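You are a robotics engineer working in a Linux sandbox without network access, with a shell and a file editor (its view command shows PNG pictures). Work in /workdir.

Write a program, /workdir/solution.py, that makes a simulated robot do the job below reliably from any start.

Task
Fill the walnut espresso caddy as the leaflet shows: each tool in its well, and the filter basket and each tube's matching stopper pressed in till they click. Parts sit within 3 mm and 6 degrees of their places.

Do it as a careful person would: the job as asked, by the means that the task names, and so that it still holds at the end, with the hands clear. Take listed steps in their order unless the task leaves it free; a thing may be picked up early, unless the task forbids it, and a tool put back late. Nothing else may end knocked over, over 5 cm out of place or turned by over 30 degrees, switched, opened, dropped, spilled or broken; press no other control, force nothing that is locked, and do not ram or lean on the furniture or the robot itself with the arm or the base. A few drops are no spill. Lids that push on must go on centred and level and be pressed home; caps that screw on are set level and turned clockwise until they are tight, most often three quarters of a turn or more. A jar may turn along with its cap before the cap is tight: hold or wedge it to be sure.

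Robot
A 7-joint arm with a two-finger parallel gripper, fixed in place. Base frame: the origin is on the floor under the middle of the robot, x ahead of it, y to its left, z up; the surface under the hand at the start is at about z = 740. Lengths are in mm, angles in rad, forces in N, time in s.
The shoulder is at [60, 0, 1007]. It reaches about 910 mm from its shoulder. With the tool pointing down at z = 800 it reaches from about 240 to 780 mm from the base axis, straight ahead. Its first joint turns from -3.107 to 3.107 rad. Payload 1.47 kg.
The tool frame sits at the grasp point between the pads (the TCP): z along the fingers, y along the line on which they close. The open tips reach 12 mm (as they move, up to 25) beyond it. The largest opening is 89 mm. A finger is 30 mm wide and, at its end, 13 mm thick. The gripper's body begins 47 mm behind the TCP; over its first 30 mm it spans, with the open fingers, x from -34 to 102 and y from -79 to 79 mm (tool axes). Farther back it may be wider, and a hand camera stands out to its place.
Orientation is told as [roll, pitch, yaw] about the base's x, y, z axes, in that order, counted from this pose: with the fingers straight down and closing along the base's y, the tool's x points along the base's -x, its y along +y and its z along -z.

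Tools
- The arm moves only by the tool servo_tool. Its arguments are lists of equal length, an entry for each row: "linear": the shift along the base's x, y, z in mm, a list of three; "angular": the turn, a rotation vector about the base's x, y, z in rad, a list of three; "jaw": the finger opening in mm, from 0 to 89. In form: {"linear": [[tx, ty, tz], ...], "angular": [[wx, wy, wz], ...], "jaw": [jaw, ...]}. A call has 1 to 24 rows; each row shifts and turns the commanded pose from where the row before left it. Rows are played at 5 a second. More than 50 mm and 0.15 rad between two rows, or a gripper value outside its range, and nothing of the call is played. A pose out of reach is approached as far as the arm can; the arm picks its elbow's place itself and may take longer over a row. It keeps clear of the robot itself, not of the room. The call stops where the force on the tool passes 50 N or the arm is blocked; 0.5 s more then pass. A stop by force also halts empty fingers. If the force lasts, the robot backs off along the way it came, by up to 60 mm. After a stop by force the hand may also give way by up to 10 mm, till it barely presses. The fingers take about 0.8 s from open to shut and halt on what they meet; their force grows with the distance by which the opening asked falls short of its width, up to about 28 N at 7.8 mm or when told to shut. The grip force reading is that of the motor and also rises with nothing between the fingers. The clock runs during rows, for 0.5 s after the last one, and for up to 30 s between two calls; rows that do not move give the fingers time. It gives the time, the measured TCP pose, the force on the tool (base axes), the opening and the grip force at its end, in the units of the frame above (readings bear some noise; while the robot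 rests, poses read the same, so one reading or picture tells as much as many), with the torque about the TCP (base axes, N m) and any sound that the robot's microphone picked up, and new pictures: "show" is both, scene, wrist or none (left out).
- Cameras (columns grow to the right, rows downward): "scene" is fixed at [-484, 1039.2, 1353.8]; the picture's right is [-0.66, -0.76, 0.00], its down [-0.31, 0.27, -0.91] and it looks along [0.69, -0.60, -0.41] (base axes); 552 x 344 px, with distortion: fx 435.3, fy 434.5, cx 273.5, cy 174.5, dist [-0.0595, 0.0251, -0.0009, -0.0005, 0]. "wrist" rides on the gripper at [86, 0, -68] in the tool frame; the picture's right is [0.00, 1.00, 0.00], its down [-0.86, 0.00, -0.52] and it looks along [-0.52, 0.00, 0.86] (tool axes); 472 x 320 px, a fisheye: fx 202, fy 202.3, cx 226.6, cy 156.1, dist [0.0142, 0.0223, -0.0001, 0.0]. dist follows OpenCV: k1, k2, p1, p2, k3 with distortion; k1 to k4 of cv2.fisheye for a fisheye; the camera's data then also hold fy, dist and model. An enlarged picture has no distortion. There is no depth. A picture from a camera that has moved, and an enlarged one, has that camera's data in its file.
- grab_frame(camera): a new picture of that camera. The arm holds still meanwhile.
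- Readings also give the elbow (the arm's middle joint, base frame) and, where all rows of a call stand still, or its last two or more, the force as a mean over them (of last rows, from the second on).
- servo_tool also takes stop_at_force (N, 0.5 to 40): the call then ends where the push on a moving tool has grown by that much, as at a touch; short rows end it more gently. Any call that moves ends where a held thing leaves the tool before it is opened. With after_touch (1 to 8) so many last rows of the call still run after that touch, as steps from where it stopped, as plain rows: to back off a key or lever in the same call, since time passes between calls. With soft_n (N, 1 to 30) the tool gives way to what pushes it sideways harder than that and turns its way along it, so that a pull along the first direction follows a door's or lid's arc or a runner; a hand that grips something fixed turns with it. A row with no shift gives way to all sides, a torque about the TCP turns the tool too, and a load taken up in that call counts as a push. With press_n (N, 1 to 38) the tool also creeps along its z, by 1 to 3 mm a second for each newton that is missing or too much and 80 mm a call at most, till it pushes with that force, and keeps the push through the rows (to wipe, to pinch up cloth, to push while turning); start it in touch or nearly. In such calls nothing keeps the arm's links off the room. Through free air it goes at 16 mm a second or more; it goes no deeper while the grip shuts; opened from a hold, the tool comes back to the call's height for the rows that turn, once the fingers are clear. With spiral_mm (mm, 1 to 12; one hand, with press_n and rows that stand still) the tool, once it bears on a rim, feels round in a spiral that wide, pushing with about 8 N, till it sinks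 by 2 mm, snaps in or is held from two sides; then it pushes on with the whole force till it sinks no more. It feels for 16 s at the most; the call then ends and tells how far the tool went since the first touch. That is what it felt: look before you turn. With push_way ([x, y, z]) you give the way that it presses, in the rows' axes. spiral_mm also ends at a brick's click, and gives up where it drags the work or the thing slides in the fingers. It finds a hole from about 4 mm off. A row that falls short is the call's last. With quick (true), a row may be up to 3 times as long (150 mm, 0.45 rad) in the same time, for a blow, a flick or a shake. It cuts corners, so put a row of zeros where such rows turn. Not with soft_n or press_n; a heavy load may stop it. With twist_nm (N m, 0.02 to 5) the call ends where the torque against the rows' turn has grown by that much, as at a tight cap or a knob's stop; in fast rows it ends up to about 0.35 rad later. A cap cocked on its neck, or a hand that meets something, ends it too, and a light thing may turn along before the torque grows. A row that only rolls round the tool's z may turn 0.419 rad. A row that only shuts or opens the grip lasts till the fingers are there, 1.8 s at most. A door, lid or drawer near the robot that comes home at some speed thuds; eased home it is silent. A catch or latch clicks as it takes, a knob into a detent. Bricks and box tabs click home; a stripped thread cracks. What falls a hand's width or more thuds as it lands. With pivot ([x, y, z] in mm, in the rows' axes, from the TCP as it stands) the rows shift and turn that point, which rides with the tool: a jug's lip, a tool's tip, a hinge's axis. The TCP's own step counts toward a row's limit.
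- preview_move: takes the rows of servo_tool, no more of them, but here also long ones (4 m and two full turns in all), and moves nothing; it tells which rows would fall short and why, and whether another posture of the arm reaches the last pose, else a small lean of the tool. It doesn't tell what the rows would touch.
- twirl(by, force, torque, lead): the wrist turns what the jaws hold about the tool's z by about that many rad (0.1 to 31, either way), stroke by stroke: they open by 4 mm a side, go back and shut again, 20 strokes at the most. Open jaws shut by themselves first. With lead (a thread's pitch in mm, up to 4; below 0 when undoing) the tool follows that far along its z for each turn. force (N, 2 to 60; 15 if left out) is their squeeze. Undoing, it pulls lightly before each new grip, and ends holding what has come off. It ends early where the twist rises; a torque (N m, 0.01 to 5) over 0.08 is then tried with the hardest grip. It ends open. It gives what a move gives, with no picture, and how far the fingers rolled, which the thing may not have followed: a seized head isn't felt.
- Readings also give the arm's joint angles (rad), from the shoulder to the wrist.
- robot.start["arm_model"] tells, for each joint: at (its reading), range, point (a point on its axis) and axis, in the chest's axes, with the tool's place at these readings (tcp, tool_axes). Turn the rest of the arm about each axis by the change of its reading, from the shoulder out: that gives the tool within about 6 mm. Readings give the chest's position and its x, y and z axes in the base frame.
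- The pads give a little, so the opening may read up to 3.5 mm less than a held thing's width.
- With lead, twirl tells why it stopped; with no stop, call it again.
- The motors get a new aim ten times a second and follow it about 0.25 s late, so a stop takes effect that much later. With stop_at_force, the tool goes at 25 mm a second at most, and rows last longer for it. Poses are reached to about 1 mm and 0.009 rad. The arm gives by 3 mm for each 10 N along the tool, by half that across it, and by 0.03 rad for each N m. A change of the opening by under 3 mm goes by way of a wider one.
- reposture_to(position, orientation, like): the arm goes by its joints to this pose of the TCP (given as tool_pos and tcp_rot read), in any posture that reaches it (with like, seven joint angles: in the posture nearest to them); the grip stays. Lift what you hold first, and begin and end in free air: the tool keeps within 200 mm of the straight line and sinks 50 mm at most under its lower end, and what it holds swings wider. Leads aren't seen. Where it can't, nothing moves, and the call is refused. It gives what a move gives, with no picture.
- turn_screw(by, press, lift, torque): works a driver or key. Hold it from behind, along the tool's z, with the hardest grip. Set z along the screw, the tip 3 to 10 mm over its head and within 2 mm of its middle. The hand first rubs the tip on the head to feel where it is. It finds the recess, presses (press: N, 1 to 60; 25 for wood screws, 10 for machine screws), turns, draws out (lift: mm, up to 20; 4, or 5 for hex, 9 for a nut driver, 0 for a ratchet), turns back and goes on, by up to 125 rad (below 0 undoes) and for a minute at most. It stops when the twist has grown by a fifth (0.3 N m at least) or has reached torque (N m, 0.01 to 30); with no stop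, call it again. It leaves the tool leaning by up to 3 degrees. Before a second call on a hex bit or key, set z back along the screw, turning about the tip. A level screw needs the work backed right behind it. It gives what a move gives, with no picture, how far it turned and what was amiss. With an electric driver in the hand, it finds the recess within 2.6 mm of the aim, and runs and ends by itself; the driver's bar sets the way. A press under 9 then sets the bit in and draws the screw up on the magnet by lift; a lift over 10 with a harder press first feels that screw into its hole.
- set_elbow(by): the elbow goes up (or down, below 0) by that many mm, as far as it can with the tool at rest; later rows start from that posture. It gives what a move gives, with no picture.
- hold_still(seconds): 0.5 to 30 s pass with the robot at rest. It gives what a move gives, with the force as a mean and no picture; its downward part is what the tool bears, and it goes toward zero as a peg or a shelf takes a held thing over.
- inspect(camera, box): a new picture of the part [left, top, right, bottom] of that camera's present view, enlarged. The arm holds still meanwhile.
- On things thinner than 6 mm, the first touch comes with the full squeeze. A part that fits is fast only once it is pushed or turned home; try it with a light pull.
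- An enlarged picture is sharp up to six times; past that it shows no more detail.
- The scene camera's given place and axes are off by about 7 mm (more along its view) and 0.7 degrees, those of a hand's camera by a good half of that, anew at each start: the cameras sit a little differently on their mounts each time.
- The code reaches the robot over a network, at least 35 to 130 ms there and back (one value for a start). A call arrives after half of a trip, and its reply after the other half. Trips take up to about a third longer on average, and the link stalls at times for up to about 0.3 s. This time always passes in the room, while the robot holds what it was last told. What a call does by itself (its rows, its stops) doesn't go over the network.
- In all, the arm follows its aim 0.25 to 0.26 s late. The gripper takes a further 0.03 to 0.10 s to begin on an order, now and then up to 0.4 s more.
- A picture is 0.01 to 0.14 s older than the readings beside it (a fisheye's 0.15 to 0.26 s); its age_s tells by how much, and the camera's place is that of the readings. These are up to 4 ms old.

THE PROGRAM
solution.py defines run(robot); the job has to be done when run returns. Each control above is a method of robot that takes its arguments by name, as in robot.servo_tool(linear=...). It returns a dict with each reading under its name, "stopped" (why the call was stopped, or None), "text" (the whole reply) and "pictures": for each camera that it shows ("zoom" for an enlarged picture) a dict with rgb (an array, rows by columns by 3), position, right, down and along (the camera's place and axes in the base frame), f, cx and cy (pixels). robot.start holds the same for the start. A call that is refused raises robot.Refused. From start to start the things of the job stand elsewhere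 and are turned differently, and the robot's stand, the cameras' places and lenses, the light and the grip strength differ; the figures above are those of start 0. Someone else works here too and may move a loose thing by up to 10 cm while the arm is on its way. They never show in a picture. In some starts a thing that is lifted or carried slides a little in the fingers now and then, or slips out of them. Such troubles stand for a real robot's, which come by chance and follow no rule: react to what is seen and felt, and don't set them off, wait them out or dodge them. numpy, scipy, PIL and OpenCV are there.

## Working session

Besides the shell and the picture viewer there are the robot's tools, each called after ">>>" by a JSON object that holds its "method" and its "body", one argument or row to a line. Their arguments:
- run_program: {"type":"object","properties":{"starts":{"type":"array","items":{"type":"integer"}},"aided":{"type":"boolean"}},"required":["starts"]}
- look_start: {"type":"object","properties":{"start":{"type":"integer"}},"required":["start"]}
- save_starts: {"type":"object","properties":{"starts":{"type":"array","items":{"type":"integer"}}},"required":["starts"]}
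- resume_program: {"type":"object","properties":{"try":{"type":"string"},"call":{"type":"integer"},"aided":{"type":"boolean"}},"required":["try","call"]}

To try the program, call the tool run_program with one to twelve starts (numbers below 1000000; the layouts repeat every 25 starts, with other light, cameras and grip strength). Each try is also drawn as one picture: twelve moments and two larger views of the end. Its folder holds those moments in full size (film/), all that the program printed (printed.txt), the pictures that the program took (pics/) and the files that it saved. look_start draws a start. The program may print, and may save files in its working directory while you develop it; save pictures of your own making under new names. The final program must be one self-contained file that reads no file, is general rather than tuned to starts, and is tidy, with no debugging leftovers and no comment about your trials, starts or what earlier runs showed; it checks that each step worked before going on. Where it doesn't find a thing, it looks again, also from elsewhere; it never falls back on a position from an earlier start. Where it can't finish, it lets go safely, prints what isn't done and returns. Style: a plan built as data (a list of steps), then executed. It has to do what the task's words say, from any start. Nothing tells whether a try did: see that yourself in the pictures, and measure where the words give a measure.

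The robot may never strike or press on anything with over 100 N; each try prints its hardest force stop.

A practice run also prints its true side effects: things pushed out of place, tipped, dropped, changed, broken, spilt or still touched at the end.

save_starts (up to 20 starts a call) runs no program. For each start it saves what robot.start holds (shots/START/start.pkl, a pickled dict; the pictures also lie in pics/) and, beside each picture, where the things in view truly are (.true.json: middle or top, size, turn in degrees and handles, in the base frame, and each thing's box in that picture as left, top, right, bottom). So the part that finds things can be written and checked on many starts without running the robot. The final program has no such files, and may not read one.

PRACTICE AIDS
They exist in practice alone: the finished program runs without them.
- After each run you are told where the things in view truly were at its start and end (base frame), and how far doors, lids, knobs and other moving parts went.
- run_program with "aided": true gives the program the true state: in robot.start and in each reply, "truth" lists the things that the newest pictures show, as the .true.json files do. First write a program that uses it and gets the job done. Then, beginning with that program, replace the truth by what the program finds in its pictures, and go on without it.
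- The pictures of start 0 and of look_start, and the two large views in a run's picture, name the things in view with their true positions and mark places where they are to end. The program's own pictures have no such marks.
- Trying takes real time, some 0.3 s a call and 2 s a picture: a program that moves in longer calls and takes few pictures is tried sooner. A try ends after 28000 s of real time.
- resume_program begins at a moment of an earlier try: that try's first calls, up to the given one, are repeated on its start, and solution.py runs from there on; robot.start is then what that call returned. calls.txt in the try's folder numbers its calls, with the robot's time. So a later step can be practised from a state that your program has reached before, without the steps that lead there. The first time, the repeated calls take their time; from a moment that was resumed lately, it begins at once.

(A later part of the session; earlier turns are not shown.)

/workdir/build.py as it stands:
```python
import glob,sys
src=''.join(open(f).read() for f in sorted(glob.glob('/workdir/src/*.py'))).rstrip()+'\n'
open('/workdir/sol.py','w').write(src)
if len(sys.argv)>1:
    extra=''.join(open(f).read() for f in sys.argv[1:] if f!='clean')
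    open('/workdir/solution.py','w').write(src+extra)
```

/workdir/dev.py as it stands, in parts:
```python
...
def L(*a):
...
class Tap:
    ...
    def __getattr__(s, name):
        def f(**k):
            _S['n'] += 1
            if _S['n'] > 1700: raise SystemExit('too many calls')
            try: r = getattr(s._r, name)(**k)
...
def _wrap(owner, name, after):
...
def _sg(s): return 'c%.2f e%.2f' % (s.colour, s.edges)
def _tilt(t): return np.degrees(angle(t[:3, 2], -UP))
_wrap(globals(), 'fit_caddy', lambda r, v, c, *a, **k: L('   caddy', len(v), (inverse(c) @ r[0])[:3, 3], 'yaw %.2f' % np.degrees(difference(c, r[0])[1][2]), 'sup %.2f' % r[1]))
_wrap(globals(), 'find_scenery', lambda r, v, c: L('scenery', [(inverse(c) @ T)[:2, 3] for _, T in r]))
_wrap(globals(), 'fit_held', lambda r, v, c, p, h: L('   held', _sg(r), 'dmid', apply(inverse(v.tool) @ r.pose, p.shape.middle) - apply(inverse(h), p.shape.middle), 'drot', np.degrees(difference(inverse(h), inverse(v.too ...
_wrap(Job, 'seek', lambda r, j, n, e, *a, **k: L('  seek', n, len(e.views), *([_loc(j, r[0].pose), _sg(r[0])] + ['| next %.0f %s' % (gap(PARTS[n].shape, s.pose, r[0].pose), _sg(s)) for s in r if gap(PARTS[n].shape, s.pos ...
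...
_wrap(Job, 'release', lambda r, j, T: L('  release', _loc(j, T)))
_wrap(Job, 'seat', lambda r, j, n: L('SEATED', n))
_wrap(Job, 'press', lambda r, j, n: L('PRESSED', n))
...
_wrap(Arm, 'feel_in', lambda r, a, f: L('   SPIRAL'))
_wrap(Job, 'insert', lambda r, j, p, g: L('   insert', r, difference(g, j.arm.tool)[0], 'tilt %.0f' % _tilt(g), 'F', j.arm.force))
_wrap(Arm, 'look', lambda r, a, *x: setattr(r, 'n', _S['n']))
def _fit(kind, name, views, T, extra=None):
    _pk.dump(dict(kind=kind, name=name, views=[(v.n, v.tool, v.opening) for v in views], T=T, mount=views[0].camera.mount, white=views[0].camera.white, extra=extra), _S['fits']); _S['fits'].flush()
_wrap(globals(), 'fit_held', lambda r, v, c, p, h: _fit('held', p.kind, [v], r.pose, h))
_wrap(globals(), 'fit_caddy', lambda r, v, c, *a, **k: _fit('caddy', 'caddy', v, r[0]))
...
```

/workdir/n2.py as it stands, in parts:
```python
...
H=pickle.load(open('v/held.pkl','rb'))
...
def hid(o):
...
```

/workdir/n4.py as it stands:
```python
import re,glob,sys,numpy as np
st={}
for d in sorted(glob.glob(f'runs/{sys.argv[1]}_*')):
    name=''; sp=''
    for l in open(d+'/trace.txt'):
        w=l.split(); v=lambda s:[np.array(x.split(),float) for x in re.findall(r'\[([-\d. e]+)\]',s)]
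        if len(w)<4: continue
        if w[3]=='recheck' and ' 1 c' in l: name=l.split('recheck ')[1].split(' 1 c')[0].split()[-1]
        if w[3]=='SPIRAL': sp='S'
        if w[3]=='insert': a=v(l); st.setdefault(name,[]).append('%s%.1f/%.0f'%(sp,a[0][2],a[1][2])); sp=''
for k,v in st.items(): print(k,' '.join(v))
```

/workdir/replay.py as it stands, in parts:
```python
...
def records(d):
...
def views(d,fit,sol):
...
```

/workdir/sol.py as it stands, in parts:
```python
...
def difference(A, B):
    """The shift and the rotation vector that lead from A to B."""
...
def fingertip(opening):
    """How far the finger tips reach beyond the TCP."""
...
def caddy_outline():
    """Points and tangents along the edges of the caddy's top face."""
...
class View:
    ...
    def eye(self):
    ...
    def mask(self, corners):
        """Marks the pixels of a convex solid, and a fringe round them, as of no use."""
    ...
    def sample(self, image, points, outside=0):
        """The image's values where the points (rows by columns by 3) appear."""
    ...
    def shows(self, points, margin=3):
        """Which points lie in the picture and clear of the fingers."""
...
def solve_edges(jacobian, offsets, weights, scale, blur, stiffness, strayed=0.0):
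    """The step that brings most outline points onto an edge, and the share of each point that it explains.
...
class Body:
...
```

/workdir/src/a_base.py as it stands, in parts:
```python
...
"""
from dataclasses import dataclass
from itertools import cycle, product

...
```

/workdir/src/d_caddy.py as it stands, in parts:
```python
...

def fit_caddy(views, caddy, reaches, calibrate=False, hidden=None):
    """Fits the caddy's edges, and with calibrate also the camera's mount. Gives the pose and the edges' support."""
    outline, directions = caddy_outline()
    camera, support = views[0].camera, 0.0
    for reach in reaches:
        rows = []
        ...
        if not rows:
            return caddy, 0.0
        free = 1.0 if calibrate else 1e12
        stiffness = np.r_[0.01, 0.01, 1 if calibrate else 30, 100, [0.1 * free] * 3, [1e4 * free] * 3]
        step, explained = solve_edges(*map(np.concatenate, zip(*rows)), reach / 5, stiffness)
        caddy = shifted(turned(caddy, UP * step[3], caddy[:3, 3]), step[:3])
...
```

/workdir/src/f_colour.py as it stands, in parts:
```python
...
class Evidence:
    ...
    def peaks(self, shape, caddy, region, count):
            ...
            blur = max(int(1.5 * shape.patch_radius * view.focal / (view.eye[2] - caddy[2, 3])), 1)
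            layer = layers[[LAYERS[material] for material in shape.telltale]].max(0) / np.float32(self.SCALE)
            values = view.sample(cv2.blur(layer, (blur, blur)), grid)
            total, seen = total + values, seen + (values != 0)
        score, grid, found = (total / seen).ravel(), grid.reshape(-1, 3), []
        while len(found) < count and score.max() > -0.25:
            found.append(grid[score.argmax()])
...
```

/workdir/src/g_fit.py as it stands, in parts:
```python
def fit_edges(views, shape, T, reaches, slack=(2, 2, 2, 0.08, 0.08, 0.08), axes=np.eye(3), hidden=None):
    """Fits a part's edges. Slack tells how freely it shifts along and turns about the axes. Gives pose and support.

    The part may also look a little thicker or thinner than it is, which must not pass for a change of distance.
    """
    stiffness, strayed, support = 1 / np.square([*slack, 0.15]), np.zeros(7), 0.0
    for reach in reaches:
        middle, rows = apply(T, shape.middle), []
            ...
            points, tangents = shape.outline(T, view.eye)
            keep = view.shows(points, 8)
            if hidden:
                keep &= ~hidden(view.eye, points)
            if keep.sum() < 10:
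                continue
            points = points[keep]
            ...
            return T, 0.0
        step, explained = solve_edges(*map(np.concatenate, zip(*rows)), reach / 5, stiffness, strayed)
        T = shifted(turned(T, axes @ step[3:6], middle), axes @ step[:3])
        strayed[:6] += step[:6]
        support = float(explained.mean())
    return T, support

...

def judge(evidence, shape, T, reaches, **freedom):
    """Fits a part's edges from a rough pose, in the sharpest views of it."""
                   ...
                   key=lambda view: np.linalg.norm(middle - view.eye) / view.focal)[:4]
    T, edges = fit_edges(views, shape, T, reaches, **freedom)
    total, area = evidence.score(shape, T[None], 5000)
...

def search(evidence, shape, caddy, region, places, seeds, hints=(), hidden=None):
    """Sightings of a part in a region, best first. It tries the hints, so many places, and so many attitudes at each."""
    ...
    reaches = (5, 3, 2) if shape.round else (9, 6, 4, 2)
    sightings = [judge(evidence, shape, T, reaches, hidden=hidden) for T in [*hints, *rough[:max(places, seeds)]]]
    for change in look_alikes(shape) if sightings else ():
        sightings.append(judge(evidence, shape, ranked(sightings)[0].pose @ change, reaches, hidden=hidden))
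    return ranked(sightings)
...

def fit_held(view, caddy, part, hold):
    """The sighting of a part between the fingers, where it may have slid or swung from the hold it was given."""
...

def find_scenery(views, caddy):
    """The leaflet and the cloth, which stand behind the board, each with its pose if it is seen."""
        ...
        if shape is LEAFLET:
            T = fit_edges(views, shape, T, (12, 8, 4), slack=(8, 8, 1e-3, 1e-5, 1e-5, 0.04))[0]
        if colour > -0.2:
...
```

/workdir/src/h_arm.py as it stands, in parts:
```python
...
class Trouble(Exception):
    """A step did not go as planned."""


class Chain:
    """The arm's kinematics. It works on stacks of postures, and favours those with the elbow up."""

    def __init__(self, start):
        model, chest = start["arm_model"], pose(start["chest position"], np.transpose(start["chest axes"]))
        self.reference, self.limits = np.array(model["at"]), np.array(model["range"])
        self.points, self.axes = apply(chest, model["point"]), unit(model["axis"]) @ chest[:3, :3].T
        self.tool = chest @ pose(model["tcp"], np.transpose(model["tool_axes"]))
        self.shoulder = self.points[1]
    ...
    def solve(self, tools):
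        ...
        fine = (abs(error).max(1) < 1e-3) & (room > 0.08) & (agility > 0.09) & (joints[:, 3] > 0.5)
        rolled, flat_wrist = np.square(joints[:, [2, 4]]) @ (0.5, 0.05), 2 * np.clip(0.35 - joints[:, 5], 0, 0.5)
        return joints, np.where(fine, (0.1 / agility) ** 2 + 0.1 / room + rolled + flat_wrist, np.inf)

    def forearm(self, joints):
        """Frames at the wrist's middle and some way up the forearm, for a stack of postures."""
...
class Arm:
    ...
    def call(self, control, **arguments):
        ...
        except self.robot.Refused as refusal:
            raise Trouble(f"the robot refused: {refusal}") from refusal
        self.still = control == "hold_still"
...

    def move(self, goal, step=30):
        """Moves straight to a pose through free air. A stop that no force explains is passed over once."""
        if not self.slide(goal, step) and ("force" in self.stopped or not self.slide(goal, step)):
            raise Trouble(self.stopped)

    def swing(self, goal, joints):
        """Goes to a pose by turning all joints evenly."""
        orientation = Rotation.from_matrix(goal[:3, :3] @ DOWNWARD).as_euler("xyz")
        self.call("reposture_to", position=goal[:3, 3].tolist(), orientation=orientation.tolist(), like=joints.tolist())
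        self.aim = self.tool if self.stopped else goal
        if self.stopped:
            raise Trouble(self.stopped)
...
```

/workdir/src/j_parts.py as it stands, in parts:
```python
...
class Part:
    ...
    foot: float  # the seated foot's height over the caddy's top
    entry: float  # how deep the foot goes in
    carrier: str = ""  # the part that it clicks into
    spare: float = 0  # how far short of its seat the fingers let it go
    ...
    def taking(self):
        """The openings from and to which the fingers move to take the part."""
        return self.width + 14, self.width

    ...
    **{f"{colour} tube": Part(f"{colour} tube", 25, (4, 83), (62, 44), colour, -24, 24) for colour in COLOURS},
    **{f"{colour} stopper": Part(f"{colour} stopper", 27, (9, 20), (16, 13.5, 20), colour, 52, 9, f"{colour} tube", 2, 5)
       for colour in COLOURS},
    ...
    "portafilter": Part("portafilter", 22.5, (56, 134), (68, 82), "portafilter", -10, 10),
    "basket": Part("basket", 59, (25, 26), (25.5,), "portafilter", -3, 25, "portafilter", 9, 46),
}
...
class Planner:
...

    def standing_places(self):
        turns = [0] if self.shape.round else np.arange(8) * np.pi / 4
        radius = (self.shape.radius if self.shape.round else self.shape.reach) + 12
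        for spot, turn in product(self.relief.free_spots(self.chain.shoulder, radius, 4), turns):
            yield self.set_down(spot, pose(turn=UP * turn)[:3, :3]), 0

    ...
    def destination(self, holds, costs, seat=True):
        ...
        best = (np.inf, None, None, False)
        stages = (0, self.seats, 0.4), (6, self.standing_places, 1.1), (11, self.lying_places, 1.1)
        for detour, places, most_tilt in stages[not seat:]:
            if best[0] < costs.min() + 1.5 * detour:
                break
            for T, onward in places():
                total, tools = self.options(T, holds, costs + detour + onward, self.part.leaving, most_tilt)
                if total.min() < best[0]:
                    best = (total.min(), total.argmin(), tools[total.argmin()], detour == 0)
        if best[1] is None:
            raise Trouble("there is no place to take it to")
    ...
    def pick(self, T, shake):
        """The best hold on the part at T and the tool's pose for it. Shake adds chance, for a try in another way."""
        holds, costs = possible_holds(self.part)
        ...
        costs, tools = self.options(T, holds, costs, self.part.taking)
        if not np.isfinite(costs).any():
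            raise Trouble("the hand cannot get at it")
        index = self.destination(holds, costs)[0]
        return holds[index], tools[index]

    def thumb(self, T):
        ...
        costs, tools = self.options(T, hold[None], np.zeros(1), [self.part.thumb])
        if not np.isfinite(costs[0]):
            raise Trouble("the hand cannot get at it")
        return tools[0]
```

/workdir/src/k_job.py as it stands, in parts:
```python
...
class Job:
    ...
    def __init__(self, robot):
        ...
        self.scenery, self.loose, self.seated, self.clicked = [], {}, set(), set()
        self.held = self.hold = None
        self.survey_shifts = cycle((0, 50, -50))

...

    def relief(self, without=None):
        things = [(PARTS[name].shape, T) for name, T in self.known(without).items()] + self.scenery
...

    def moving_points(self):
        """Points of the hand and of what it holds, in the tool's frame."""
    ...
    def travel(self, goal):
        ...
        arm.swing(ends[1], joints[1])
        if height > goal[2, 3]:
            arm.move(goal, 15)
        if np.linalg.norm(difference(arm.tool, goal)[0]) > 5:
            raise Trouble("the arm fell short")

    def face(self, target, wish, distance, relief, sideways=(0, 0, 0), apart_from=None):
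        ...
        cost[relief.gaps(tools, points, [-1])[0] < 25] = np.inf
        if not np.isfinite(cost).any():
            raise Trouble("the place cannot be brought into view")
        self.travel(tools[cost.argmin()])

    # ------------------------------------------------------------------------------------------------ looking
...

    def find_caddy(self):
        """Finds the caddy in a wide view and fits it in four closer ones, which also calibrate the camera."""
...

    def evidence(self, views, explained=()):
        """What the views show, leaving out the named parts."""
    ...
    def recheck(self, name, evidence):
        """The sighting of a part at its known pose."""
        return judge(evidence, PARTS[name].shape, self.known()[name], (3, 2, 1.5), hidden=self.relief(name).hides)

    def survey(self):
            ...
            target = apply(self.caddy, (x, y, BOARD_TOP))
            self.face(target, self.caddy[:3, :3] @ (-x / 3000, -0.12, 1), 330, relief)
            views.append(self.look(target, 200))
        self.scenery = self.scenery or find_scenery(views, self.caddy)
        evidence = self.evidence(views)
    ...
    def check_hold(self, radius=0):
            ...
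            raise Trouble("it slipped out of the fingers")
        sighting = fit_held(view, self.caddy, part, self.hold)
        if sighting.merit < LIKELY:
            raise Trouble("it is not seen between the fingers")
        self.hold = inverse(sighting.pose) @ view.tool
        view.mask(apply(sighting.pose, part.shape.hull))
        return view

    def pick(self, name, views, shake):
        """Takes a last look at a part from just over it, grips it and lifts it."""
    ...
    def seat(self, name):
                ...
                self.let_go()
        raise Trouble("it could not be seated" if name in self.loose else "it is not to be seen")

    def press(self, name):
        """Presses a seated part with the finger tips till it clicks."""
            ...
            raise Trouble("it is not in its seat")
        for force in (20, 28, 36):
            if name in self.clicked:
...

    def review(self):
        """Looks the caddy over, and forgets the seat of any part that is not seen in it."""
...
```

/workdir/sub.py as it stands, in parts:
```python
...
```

View /workdir/v/a.png

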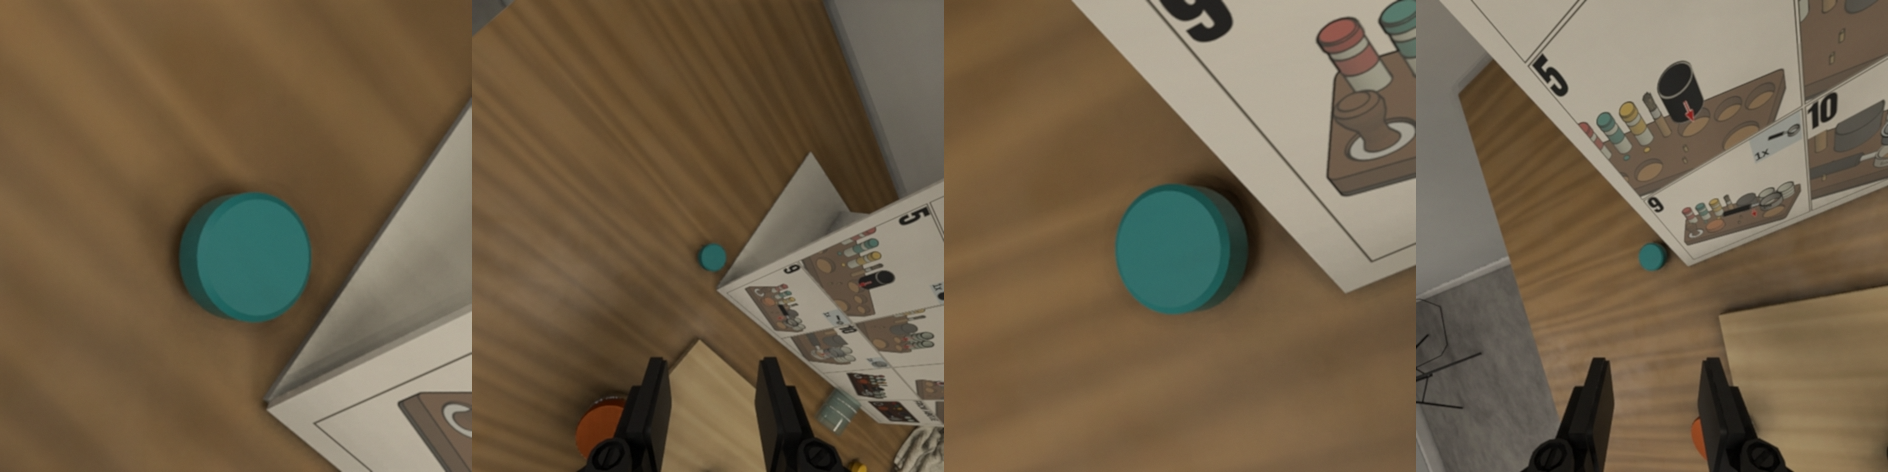

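```bash
cd /workdir && cp -r src v/src_013 && cat > /tmp/e1.py <<'EOF'
import sys; sys.path.insert(0,'/workdir')
from sub import sub
sub('a_base.py',("from dataclasses import dataclass\n","from contextlib import suppress\nfrom dataclasses import dataclass\n"))
sub('d_caddy.py',
('''def fit_caddy(views, caddy, reaches, calibrate=False, hidden=None):
    """Fits the caddy's edges, and with calibrate also the camera's mount. Gives the pose and the edges' support."""
    outline, directions = caddy_outline()
    camera, support = views[0].camera, 0.0
''','''def fit_caddy(views, caddy, reaches, hidden, calibrate=False):
    """Fits the caddy's edges, and with calibrate also its height and the camera's mount.

    Gives the pose and the edges' support, which is None if too little of the caddy is in view.
    """
    outline, directions = caddy_outline()
    camera, support = views[0].camera, None
'''),
('''            keep = view.shows(points, 8)
            if hidden:
                keep &= ~hidden(view.eye, points)
            if keep.sum() < 20:
''','''            keep = view.shows(points, 8) & ~hidden(view.eye, points)
            if keep.sum() < 40:
'''),
('''            return caddy, 0.0
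        free = 1.0 if calibrate else 1e12
        stiffness = np.r_[0.01, 0.01, 1 if calibrate else 30, 100, [0.1 * free] * 3, [1e4 * free] * 3]
''','''            return caddy, None
        fixed = 1.0 if calibrate else 1e12
        stiffness = np.r_[0.01, 0.01, fixed, 100, [0.1 * fixed] * 3, [1e4 * fixed] * 3]
'''))
sub('f_colour.py',
('''            layer = layers[[LAYERS[material] for material in shape.telltale]].max(0) / np.float32(self.SCALE)
            values = view.sample(cv2.blur(layer, (blur, blur)), grid)
''','''            layer = layers[[LAYERS[material] for material in shape.telltale]].max(0, initial=0) / np.float32(self.SCALE)
            values = view.sample(np.sqrt(cv2.blur(layer, (blur, blur)) + 1e-4) * view.free, grid)
'''),
("score.max() > -0.25","score.max() > 0.1"))
s=open('/workdir/src/g_fit.py').read()
a=s.index('def fit_held'); b=s.index('def find_scenery')
sub('g_fit.py',
('''def fit_edges(views, shape, T, reaches, slack=(2, 2, 2, 0.08, 0.08, 0.08), axes=np.eye(3), hidden=None):
    """Fits a part's edges. Slack tells how freely it shifts along and turns about the axes. Gives pose and support.

    The part may also look a little thicker or thinner than it is, which must not pass for a change of distance.
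    """
    stiffness, strayed, support = 1 / np.square([*slack, 0.15]), np.zeros(7), 0.0
''','''def fit_edges(views, shape, T, reaches, hidden=None, slack=(2, 2, 2, 0.08, 0.08, 0.08, 0.15), axes=np.eye(3), way=None):
    """Fits a part's edges. Gives its pose and their support; with a way, that of the edges which lie across it.

    Slack tells how freely the part shifts along and turns about the axes, and how much thicker or thinner than
    its shape it may look, which must not pass for a change of distance.
    """
    stiffness, strayed, support = 1 / np.square(slack), np.zeros(7), 0.0
'''),
('''        step, explained = solve_edges(*map(np.concatenate, zip(*rows)), reach / 5, stiffness, strayed)
''','''        jacobian, *peaks = map(np.concatenate, zip(*rows))
        step, explained = solve_edges(jacobian, *peaks, reach / 5, stiffness, strayed)
'''),
('''        support = float(explained.mean())
''','''        support = np.average(explained, weights=None if way is None else (jacobian[:, :3] @ axes.T @ way) ** 2 + 0.01)
'''),
("def judge(evidence, shape, T, reaches, **freedom):","def judge(evidence, shape, T, reaches, hidden):"),
("fit_edges(views, shape, T, reaches, **freedom)","fit_edges(views, shape, T, reaches, hidden)"),
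("places, seeds, hints=(), hidden=None):","places, seeds, hints, hidden):"),
("judge(evidence, shape, T, reaches, hidden=hidden) for","judge(evidence, shape, T, reaches, hidden) for"),
("@ change, reaches, hidden=hidden))","@ change, reaches, hidden))"),
("slack=(8, 8, 1e-3, 1e-5, 1e-5, 0.04)","slack=(8, 8, 1e-3, 1e-5, 1e-5, 0.04, 0.15)"),
(s[a:b],'''def fit_held(view, part, hold, hidden):
    """The pose of a part between the fingers, and its support. It is as it was held unless it clearly slid or swung."""
    across = view.tool[:3, 1]
    level = unit(np.cross(across, UP))
    axes = np.c_[level, across, np.cross(level, across)]
    expected, pads = view.tool @ inverse(hold), apply(view.tool, UP * (fingertip(part.width) - 8))
    best = (-np.inf, expected, 0.0)
    for swings, slides, play, doubt in (([0], range(0, 25, 3), 0.012, 0), (np.arange(-1.5, 1.6, 0.1), (0, 5, 10), 0.04, 0.2)):
        for swing, slide in product(swings, slides):
            T = shifted(turned(expected, across * swing, pads), -axes[:, 2] * slide)
            slack = (0.5 + 0.05 * slide, 0.25, 1, 0.007, play, 0.007, 0.4)
            T, support = fit_edges([view], part.shape, T, (2.5, 1.5, 1.2), hidden, slack, axes, axes[:, 2])
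            best = max(best, (support - doubt - min(0.02 * slide, 0.15), T, support), key=lambda found: found[0])
        if best[2] > LIKELY:
            break
    return best[1:]


'''))
sub('h_arm.py',
('''    """A step did not go as planned."""

''','''    """A step did not go as planned."""


class Blocked(Trouble):
    """There is no room for the hand at a part."""


class Refusal(Trouble):
    """The robot would not take a call."""

'''),
('''        rolled, flat_wrist = np.square(joints[:, [2, 4]]) @ (0.5, 0.05), 2 * np.clip(0.35 - joints[:, 5], 0, 0.5)
        return joints, np.where(fine, (0.1 / agility) ** 2 + 0.1 / room + rolled + flat_wrist, np.inf)
''','''        rolled, flat_wrist = np.square(joints[:, [2, 4]]) @ (0.5, 0.05), 2 * np.clip(0.35 - joints[:, 5], 0, 0.5)
        cramped = 15 * np.maximum(-0.5 - joints[:, 1], 0)
        return joints, np.where(fine, (0.1 / agility) ** 2 + 0.1 / room + rolled + flat_wrist + cramped, np.inf)
'''),
('raise Trouble(f"the robot refused: {refusal}")','raise Refusal(f"the robot refused: {refusal}")'),
('''    def move(self, goal, step=30):
        """Moves straight to a pose through free air. A stop that no force explains is passed over once."""
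        if not self.slide(goal, step) and ("force" in self.stopped or not self.slide(goal, step)):
            raise Trouble(self.stopped)

    def swing(self, goal, joints):
        """Goes to a pose by turning all joints evenly."""
        orientation = Rotation.from_matrix(goal[:3, :3] @ DOWNWARD).as_euler("xyz")
        self.call("reposture_to", position=goal[:3, 3].tolist(), orientation=orientation.tolist(), like=joints.tolist())
        self.aim = self.tool if self.stopped else goal
''','''    def move(self, goal, step=30, **options):
        """Moves straight to a pose through free air. A stop for a thing that has left the fingers is passed over."""
        for _ in range(2):
            if self.slide(goal, step, **options) or "left the tool" not in self.stopped:
                break
        if self.stopped:
            raise Trouble(self.stopped)

    def swing(self, goal, joints, splits=3):
        """Goes to a pose by turning all joints evenly. A refused way is taken in halves, and at last by rows."""
        position, orientation = goal[:3, 3], Rotation.from_matrix(goal[:3, :3] @ DOWNWARD).as_euler("xyz")
        try:
            self.call("reposture_to", position=position.tolist(), orientation=orientation.tolist(), like=joints.tolist())
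        except Refusal:
            if not splits:
                return self.move(goal, 20)
            halfway = (self.joints + joints) / 2
            self.swing(self.chain.forward(halfway[None])[0][0], halfway, splits - 1)
            return self.swing(goal, joints, splits - 1)
        self.aim = self.tool if self.stopped else goal
'''))
sub('j_parts.py',
("    entry: float  # how deep the foot goes in\n","    entry: float  # how deep the fingers take the foot in\n"),
("return self.width + 14, self.width","return self.width + 11, self.width"),
('colour, 52, 9, f"{colour} tube", 2, 5)','colour, 52, 7, f"{colour} tube", 2, 5)'),
('-3, 25, "portafilter", 9, 46)','-3, 12, "portafilter", 13, 46)'),
('''        stages = (0, self.seats, 0.4), (6, self.standing_places, 1.1), (11, self.lying_places, 1.1)
        for detour, places, most_tilt in stages[not seat:]:
            if best[0] < costs.min() + 1.5 * detour:
                break
            for T, onward in places():
                total, tools = self.options(T, holds, costs + detour + onward, self.part.leaving, most_tilt)
                if total.min() < best[0]:
                    best = (total.min(), total.argmin(), tools[total.argmin()], detour == 0)
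''','''        stages = (0, self.seats, 0.4), (6, self.standing_places, 1.1), (9, self.seats, 1.1), (11, self.lying_places, 1.1)
        for detour, places, most_tilt in stages:
            final = places == self.seats
            if best[0] < costs.min() + 1.5 * detour or (final and not seat):
                continue
            for T, onward in places():
                total, tools = self.options(T, holds, costs + detour + onward, self.part.leaving, most_tilt)
                if total.min() < best[0]:
                    best = (total.min(), total.argmin(), tools[total.argmin()], final)
'''),
('''    def standing_places(self):
        turns =''','''    def standing_places(self):
        """Upright poses on the board, each with the cost of the risk that a slender part topples."""
        wobble = max(self.shape.height / self.shape.radius - 8, 0)
        turns ='''),
("pose(turn=UP * turn)[:3, :3]), 0","pose(turn=UP * turn)[:3, :3]), wobble"),
('''        if not np.isfinite(costs).any():
            raise Trouble("the hand cannot get at it")''','''        if not np.isfinite(costs).any():
            raise Blocked("the hand cannot get at it")'''),
('''        if not np.isfinite(costs[0]):
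            raise Trouble(''','''        if not np.isfinite(costs[0]):
            raise Blocked('''))
EOF
python3 /tmp/e1.py && grep -h "as much as was asked" -m1 -r runs/013_start203/calls.txt | head -2 | cut -c1-300; python3 - <<'EOF'
from replay import *
print({r[2]['stopped'][:140].split(': ')[1] for r in records('runs/013_start203')[1:] if not isinstance(r[2],str) and r[2].get('stopped')})
EOF
```

```text
{"the force on the tool changed by as much as was asked; the commanded pose now lies on the row's line, as far along as the", 'it sank and bears again, or is held from two sides; the commanded pose is now the measured one', 'the held thing left the tool; the commanded pose is now the measured one', "the force on the tool changed by as much as was asked; the commanded pose now lies on the row's line, as far along as the "}
```

```bash
cd /workdir && cat > /tmp/e2.py <<'EOF'
import sys; sys.path.insert(0,'/workdir')
from sub import sub
s=open('/workdir/src/k_job.py').read()
def span(a,b): return s[s.index(a):s.index(b)]
sub('k_job.py',
('''        self.held = self.hold = None
''','''        self.held = self.hold = self.origin = None
        self.caddy_views = []
'''),
(span('    def relief(self','    def moving_points'),'''    def relief(self, without=None, leeway=0):
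        """All that is in the hand's way. With leeway, it may brush that far into the leaflet or the cloth."""
        slabs = [post(*self.shoulder[:2], 90, self.shoulder[2] - 20)]
        slabs += [apply(T, slab) for name, T in self.known(without).items() for slab in PARTS[name].shape.slabs]
        slabs += [apply(T, slab + np.clip(slab.mean(0) - slab, -leeway, leeway))
                  for shape, T in self.scenery for slab in shape.slabs]
        return Relief(self.caddy, slabs)

    def planner(self, name, leeway=0):
        return Planner(PARTS[name], self.arm.chain, self.caddy, self.relief(name, leeway))

'''),
('''        if height > goal[2, 3]:
            arm.move(goal, 15)
''','''        if height > goal[2, 3]:
            among_things = apply(goal, points)[:, 2].min() < self.caddy[2, 3] + FREE_HEIGHT
            arm.move(goal, 15, **{"stop_at_force": 8} if among_things else {})
'''),
('''        if not np.isfinite(cost).any():
            raise Trouble("the place cannot be brought into view")
        self.travel(tools[cost.argmin()])
''','''        for _ in range(3 if np.isfinite(cost).any() else 0):
            with suppress(Trouble):
                return self.travel(tools[cost.argmin()])
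            cost += 20 * (np.linalg.norm(joints - joints[cost.argmin()], axis=1) < 1)
        raise Trouble("the place cannot be brought into view")
'''),
(span('    def find_caddy','    def evidence'),'''    def view_caddy(self):
        """Spots the caddy about where it is thought to be, and gives four closer views of it."""
        for distance, radius in ((430, 750), (350, 330)):
            self.face(self.caddy[:3, 3], UP, distance, self.relief(), self.caddy[:3, 1])
            self.caddy = spot_caddy(self.look(self.caddy[:3, 3], radius))
        middle, axes, relief, views = self.caddy[:3, 3], self.caddy[:3, :3], self.relief(), []
        for wish, sideways in (((-4, -1), (1, 0)), ((4, -1), (-1, 0)), ((4, 2), (0.6, 0.8)), ((-4, 4), (-0.6, 0.8))):
            self.face(middle, axes @ (*wish, 10), 300, relief, axes[:, :2] @ sideways)
            views.append(self.look(middle, 165))
        return views

    def find_caddy(self):
        """Finds the caddy, and calibrates the camera on it."""
        camera, mount, before = self.arm.camera, self.arm.camera.mount, self.caddy
        for self.caddy in (before, *map(self.ahead, (-0.6, 0.6, 0, -1.2, 1.2))):
            with suppress(Trouble):
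                views = self.view_caddy()
                caddy, support = fit_caddy(views, self.caddy, (12, 8, 5, 3, 2, 1.5, 1.5), self.relief().hides, True)
                if support and support > 0.3:
                    self.caddy, self.caddy_views = caddy, views
                    camera.white = board_colour(views, caddy)
                    return
            camera.mount = mount
        self.caddy = before
        raise Trouble("the caddy is not in sight")

    def refit_caddy(self, views):
        """Follows the caddy's small shifts, as far as the views show it, and finds it anew after a large one."""
        caddy, support = fit_caddy(views, self.caddy, (4, 2.5, 1.5, 1.2), self.relief().hides)
        if support is not None and support < 0.25:
            self.find_caddy()
            self.survey()
            raise Trouble("the caddy had to be found anew")
        self.caddy = caddy

'''),
("(3, 2, 1.5), hidden=self.relief(name).hides)","(3, 2, 1.5), self.relief(name).hides)"),
('''            self.face(target, self.caddy[:3, :3] @ (-x / 3000, -0.12, 1), 330, relief)
            views.append(self.look(target, 200))
''','''            with suppress(Trouble):
                self.face(target, self.caddy[:3, :3] @ (-x / 3000, -0.12, 1), 330, relief)
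                views.append(self.look(target, 200))
        if self.caddy_views:
            self.caddy = fit_caddy(self.caddy_views + views, self.caddy, (3, 2, 1.5, 1.2), relief.hides, True)[0]
            self.caddy_views = []
'''),
('''        sighting = fit_held(view, self.caddy, part, self.hold)
        if sighting.merit < LIKELY:
            raise Trouble("it is not seen between the fingers")
        self.hold = inverse(sighting.pose) @ view.tool
        view.mask(apply(sighting.pose, part.shape.hull))
''','''        T, support = fit_held(view, part, self.hold, self.relief().hides)
        if support < 0.22:
            raise Trouble("it is not seen between the fingers")
        self.hold = inverse(T) @ view.tool
        view.mask(apply(T, part.shape.hull))
'''),
(span('    def pick(self','    def press(self'),'''    def pick(self, name, views, troubles):
        """Takes a last look at a part from just over it, grips it and lifts it. After troubles it tries other ways."""
        part, shape, arm, T = PARTS[name], PARTS[name].shape, self.arm, self.loose[name]
        planner = self.planner(name, 5 * troubles)
        tool = planner.pick(T, troubles)
        height = apply(T, shape.hull)[:, 2].max() + 30 - apply(tool, hand_points(part.width))[:, 2].min()
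        arm.grip(part.taking[0])
        self.travel(shifted(tool, height * unit(UP - tool[2, 1] * tool[:3, 1])))
        last = self.look(apply(T, shape.middle), shape.reach + 25)
        sighting, middle = self.recheck(name, self.evidence([last])), apply(T, shape.middle)
        aside = np.cross(apply(sighting.pose, shape.middle) - middle, unit(middle - last.eye))
        if sighting.merit < LIKELY + 0.05 or np.linalg.norm(aside) > 2.5:
            raise Trouble("it is no longer where it was")
        exact = steadied(shape, fit_edges([*views, last], shape, T, (2, 1.5), planner.relief.hides)[0])
        tool = exact @ inverse(T) @ tool
        arm.slide(tool, 2.5, stop_at_force=5)
        if np.linalg.norm(difference(arm.tool, tool)[0]) > 3.5:
            raise Trouble("the fingers met something on their way")
        arm.grip(0)
        if abs(arm.opening - part.width) > 3:
            raise Trouble("the fingers did not shut on it")
        missed = (inverse(tool) @ arm.tool)[:3, 3] * (1, 0, 1)  # the fingers centre the part between them
        self.held, self.hold, self.origin = name, inverse(exact) @ tool @ pose(missed), exact
        del self.loose[name]
        arm.move(shifted(arm.aim, UP * 30), 6)
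        self.check_hold()

    def put(self, seat=True):
        """Takes the held part to its seat, or to a free place if this hold does not allow that, and lets it go."""
        part = PARTS[self.held]
        for _ in range(4):
            planned = self.hold
            _, tool, final = self.planner(self.held).destination(planned[None], np.zeros(1), seat)
            place = inverse(self.caddy) @ shifted(tool @ inverse(planned), -UP * part.spare * final)
            self.travel(shifted(tool, UP * (part.entry * final + 22)))
            view = self.check_hold(80 * final)
            if gap(part.shape, inverse(planned), inverse(self.hold)) > 4:
                continue
            if not final:
                return self.set_down(self.caddy @ place)
            self.refit_caddy([view])
            if self.insert(shifted(self.caddy @ place @ self.hold, UP * part.spare)):
                return self.release(self.caddy @ place)
        raise Trouble("it does not go into its place")

    def set_down(self, T):
        """Lowers the held part to the pose T, or on till it touches, and lets it go."""
        for height, step in ((6, 2), (-8, 0.6), (-40, 1.3)):
            if not self.arm.slide(shifted(T @ self.hold, UP * height), step, stop_at_force=2.5):
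                break
        self.release(T)

    def insert(self, goal):
        """Lowers the held part into its hole, feeling for the way if it is caught. Tells whether it went in."""
        arm, entry = self.arm, PARTS[self.held].entry

        def short():
            return arm.tool[2, 3] - goal[2, 3]

        arm.sounds = ""
        arm.move(shifted(goal, UP * (entry + 5)), 4, stop_at_force=5)
        arm.align(shifted(goal, UP * (entry + 5)))
        bottom = shifted(arm.aim, -UP * short())
        for beyond, force in ((4, 5), (16, 7)):
            if not arm.slide(shifted(bottom, -UP * beyond), 1, stop_at_force=force) and short() < 3:
                break
        if short() >= 3 and self.gripping():
            arm.feel_in(8)
        self.listen(self.held)
        return short() < max(0.45 * entry, 4) or not self.gripping()

    def listen(self, name):
        if "snap" in self.arm.sounds:
            self.clicked.add(name)
        self.arm.sounds = ""

    def release(self, T):
        self.arm.grip(PARTS[self.held].leaving[1])
        self.loose[self.held], self.held = T, None

    def let_go(self):
        """After trouble: frees the fingers. What they still hold is set down at a free place or where it came from."""
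        arm = self.arm
        arm.rest()
        if self.held and self.gripping():
            places = [self.origin]
            with suppress(Trouble):
                tool = self.planner(self.held).destination(self.hold[None], np.zeros(1), seat=False)[1]
                places.insert(0, tool @ inverse(self.hold))
            for T in places:
                with suppress(Trouble):
                    self.travel(shifted(T @ self.hold, UP * 35))
                    return self.set_down(T)
        if self.held:
            below = resting(PARTS[self.held].shape, self.caddy, (arm.tool @ inverse(self.hold))[None])[0]
            (self.set_down if self.gripping() else self.release)(below)
        elif arm.jaw == 0:
            arm.grip(arm.opening + 11)

    def clear_beside(self, name):
        """Sets aside the loose part that is nearest to the named one, if it is near enough to be in the hand's way."""
        distances = {other: np.linalg.norm((T - self.loose[name])[:2, 3]) for other, T in self.loose.items() if other != name}
        nearest = min(distances, key=distances.get, default=None)
        views = nearest and distances[nearest] < 130 and self.track(nearest, self.loose[nearest])
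        if views:
            self.pick(nearest, views[0], 0)
            self.put(seat=False)

    # ------------------------------------------------------------------------------------------------ the steps

    def seat(self, name):
        """Moves a part till it is seen in its seat."""
        part, troubles, blocked = PARTS[name], 0, False
        if part.carrier and part.carrier not in self.seated:
            raise Trouble(f"the {part.carrier} is not in place")
        for _ in range(14):
            try:
                if blocked and troubles % 2 and name in self.loose:
                    self.clear_beside(name)
                views, blocked = self.locate(name), False
                if not views:
                    raise Trouble("it is not to be seen")
                close, wide = views
                if part.sits(self.caddy, self.loose[name]):
                    del self.loose[name]
                    self.seated.add(name)
                    return
                self.clicked.discard(name)
                self.watch(wide, name)
                if name in self.loose:
                    self.pick(name, close, troubles)
                    self.put()
            except Trouble as trouble:
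                print(f"{name}: {trouble}")
                troubles, blocked = troubles + 1, isinstance(trouble, Blocked)
                self.let_go()
                if troubles > 7 or name not in self.loose:
                    break
        raise Trouble("it could not be seated")

'''),
(span('        for force in (20, 28, 36):','    def review'),'''        for force in (20, 26, 32):
            self.listen(name)
            if name in self.clicked:
                return
            tool = self.planner(name).thumb(part.seat(self.caddy))
            arm.grip(part.thumb)
            self.travel(tool)
            arm.slide(shifted(tool, -UP * (7 + force * GIVE[2])), 0.8, stop_at_force=force)
            arm.move(shifted(tool, UP * 15), 5)
        self.listen(name)
        if name not in self.clicked:
            raise Trouble("it did not click")

'''))
sub('j_parts.py',
('''"""The best hold on the part at T and the tool's pose for it. Shake adds chance, for a try in another way."""''','''"""The tool's pose for the best hold on the part at T. Shake adds chance, for a try in another way."""'''),
('''        index = self.destination(holds, costs)[0]
        return holds[index], tools[index]
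''','''        return tools[self.destination(holds, costs)[0]]
'''))
EOF
python3 /tmp/e2.py && python3 build.py && python3 -c "import sol"
```

```text
(no output)
```

```bash
cd /workdir && cat > /tmp/e3.py <<'EOF'
import sys; sys.path.insert(0,'/workdir')
from sub import sub
sub('j_parts.py',
('''"""The tool's pose for the best hold on the part at T. Shake adds chance, for a try in another way."""''','''"""The best hold on the part at T and the tool's pose for it. Shake adds chance, for a try in another way."""'''),
('''        return tools[self.destination(holds, costs)[0]]
''','''        index = self.destination(holds, costs)[0]
        return holds[index], tools[index]
'''),
('-3, 12, "portafilter", 13, 46)','-3, 16, "portafilter", 9, 46)'))
sub('k_job.py',
("        tool = planner.pick(T, troubles)","        hold, tool = planner.pick(T, troubles)"),
("name, inverse(exact) @ tool @ pose(missed), exact","name, hold @ pose(missed), tool @ inverse(hold)"),
("return short() < max(0.45 * entry, 4) or not self.gripping()","return short() < 0.45 * entry or self.held in self.clicked or not self.gripping()"),
('''                if not views:
                    raise Trouble("it is not to be seen")
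''','''                if not views or troubles > 7:
                    break
'''),
('''                if troubles > 7 or name not in self.loose:
                    break
        raise Trouble("it could not be seated")
''','''        raise Trouble("it could not be seated" if name in self.loose else "it is not to be seen")
'''),
('''        for self.caddy in (before, *map(self.ahead, (-0.6, 0.6, 0, -1.2, 1.2))):
            with suppress(Trouble):
                views = self.view_caddy()
''','''        for guess in (before, *map(self.ahead, (-0.6, 0.6, 0, -1.2, 1.2))):
            with suppress(Trouble):
                views = self.view_caddy(guess)
'''),
('''    def view_caddy(self):
        """Spots the caddy about where it is thought to be, and gives four closer views of it."""
''','''    def view_caddy(self, guess):
        """Spots the caddy somewhere about a guessed pose, and gives four closer views of it."""
        self.caddy = guess
'''))
s=open('/workdir/dev.py').read()
s=s.replace("'sup %.2f' % r[1]))","'sup %.2f' % (r[1] or 0), 'z %.1f' % r[0][2, 3]))")
s=s.replace("lambda r, v, c, p, h: L('   held', _sg(r), 'dmid', apply(inverse(v.tool) @ r.pose, p.shape.middle) - apply(inverse(h), p.shape.middle), 'drot', np.degrees(difference(inverse(h), inverse(v.tool) @ r.pose)[1]), 'w', v.opening)","lambda r, v, p, h, hid: L('   held', 'c e%.2f' % r[1], 'dmid', apply(inverse(v.tool) @ r[0], p.shape.middle) - apply(inverse(h), p.shape.middle), 'drot', np.degrees(difference(inverse(h), inverse(v.tool) @ r[0])[1]), 'w', v.opening)")
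s=s.replace("lambda r, v, c, p, h: _fit('held', p.kind, [v], r.pose, h)","lambda r, v, p, h, hid: _fit('held', p.kind, [v], r[0], h)")
s=s.replace("lambda r, j, p, g: L('   insert'","lambda r, j, g: L('   insert'")
s=s.replace("_S['n'] > 1700","_S['n'] > 2000")
s=s.replace("_wrap(Job, 'seat',","_wrap(Job, 'clear_beside', lambda r, j, n: L('CLEARED', n))\n_wrap(Job, 'seat',")
open('/workdir/dev.py','w').write(s)
EOF
python3 /tmp/e3.py && python3 build.py dev.py && python3 -c "import solution" && cat > n9.py <<'EOF'
from n2 import *
for i in eval(sys.argv[1]):
    o=H[i]; f=o['f']; v=views(o['d'],f,sol)[0]; part=[p for p in PARTS.values() if p.kind==f['name']][0]
    T,su=fit_held(v,part,o['anchor'],hid(o)); T0=v.tool@inverse(o['anchor']); m=part.shape.middle; d=apply(T,m)-apply(T0,m); r=np.degrees(np.linalg.norm(difference(T0,T)[1]))
    if np.linalg.norm(d)>3 or r>3 or su<0.36: print(o['d'][-3:],o['n'],f['name'],d.round(1),'r%.0f su%.2f'%(r,su),flush=True)
EOF
time bash par.sh n9.py "list(range(379))"; time bash par.sh k3.py "[100,102,103,105,109,112,116,117,118,120,123,124]"
```

```text
206 141 teal tube [ -0.   -0.4 -12.3] r0 su0.76
206 362 cup [ 0.8 -0.8 -7.4] r1 su0.54
206 473 glass [ 0.8 -0.7 -3.2] r0 su0.75
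206 562 leveller [-0.   0.9 -3.3] r1 su0.73
209 441 cup [-1.   0.5 -4.7] r1 su0.52
219 460 brush [-0.2 -0.4  1.8] r1 su0.25
206 146 teal tube [ -0.1   0.  -12.7] r1 su0.77
206 357 cup [-0.2  0.2 -5.9] r1 su0.53
209 446 cup [ 0.9  0.3 -6.1] r0 su0.59
219 455 brush [ 0.  -0.9 -2. ] r1 su0.33
219 465 brush [-0.3  0.3  2.1] r1 su0.31
Still running in the background as job /tmp/bash_jobs.1000/2226ebc80993 (pid 4639).
real	2m12.816s
user	3m54.002s
sys	0m6.376s
```

```bash
tail -13 /tmp/bash_jobs.1000/2226ebc80993/stdout | cut -c1-420; tail -4 /tmp/bash_jobs.1000/2226ebc80993/stderr; cd /workdir
```

```text
219 465 brush [-0.3  0.3  2.1] r1 su0.31
100 68 s tealtt [t89 b105 15(1.6)>15(0.4)] [t89 b50 40(0.8)>50(0.2)] | portap [t4 b15 10(0.3)>15(0.8)]
103 124 s yellot [t89 b105 16(0.4)>15(0.4)] [t90 b55 35(0.7)>55(0.2)] | redsts [t89 b90 1(0.6)>0(0.4)] [t89 b55 35(1.1)>55(1.1)] | innerg [t18 b10 9(0.2)>10(0.3)] | outerg [t90 b120 29(0.4)>30(0.3)] [t89 b55 35(0.4)>55(0.3)] | portap [t4 b20 19(0.5)>20(0.3)]
109 81 s redtut [t54 b50 12(0.8)>50(0.4)] | yellot [t0 b10 10(0.2)>10(0.4)] | outerg [t89 b105 16(0.4)>15(0.3)] [t90 b45 45(0.4)>45(0.2)]
116 86 s tealtt [t70 b90 20(0.4)>0(0.5)] [t89 b55 35(0.7)>55(0.2)] | yellot [t0 b10 10(0.2)>10(0.5)] | tampet [t98 b50 48(0.5)>50(0.2)] | portap [t4 b36 39(0.7)>36(0.3)]
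118 84 s tealtt [t0 b10 10(0.2)>10(0.4)] | innerg [t22 b10 12(0.2)>10(0.3)] | outerg [t79 b105 26(0.5)>15(0.3)] [t90 b45 45(0.4)>45(0.2)]
123 61 s cupc [t25 b30 4(0.2)>30(0.2)] | innerg [t22 b10 13(0.2)>10(0.3)] | outerg [t0 b20 20(0.3)>20(0.4)]
102 53 s tealtt [t0 b10 10(0.2)>10(0.5)] | tealss [t0 b10 10(0.6)>10(0.4)] | brushb [t0 b10 10(0.2)>10(0.7)] | cupc [t16 b10 15(0.2)>10(0.2)] | tampet [t98 b50 48(0.5)>50(0.2)] | portap [t4 b15 20(0.4)>15(0.8)]
105 59 s yellos [t70 b50 25(1.2)>50(1.4)] | cupc [t22 b40 18(0.2)>40(0.2)] | levell [t23 b40 16(0.2)>40(0.3)]
112 79 s tealss [t0 b20 20(1.5)>20(0.4)] | yellos [t9 b20 13(2.1)>20(0.3)] | innerg [t89 b120 30(0.4)>30(0.3)] [t89 b45 45(0.5)>45(0.2)] | levell [t18 b10 9(0.2)>10(0.6)] | portap [t5 b20 20(0.6)>20(0.3)]
117 84 s tampet [t98 b105 6(0.9)>15(0.3)] [t90 b45 45(0.3)>45(0.2)]
120 109 s yellot [t89 b105 15(0.4)>15(0.4)] [t89 b55 35(0.7)>55(0.2)] | tampet [t98 b120 21(1.5)>30(0.3)] [t89 b45 45(0.3)>45(0.2)]
124 79 s tealtt [t0 b10 10(0.2)>10(0.4)] | redsts [t66 b90 24(1.0)>0(0.3)] [t89 b45 45(1.0)>45(0.8)] | yellos [t89 b90 1(0.7)>0(0.4)] [t89 b45 45(1.0)>45(0.8)] | outerg [t0 b10 10(0.2)>10(0.3)] | levell [t14 b30 19(0.2)>30(0.3)]

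real	8m26.910s
user	14m50.256s
sys	0m55.269s
```

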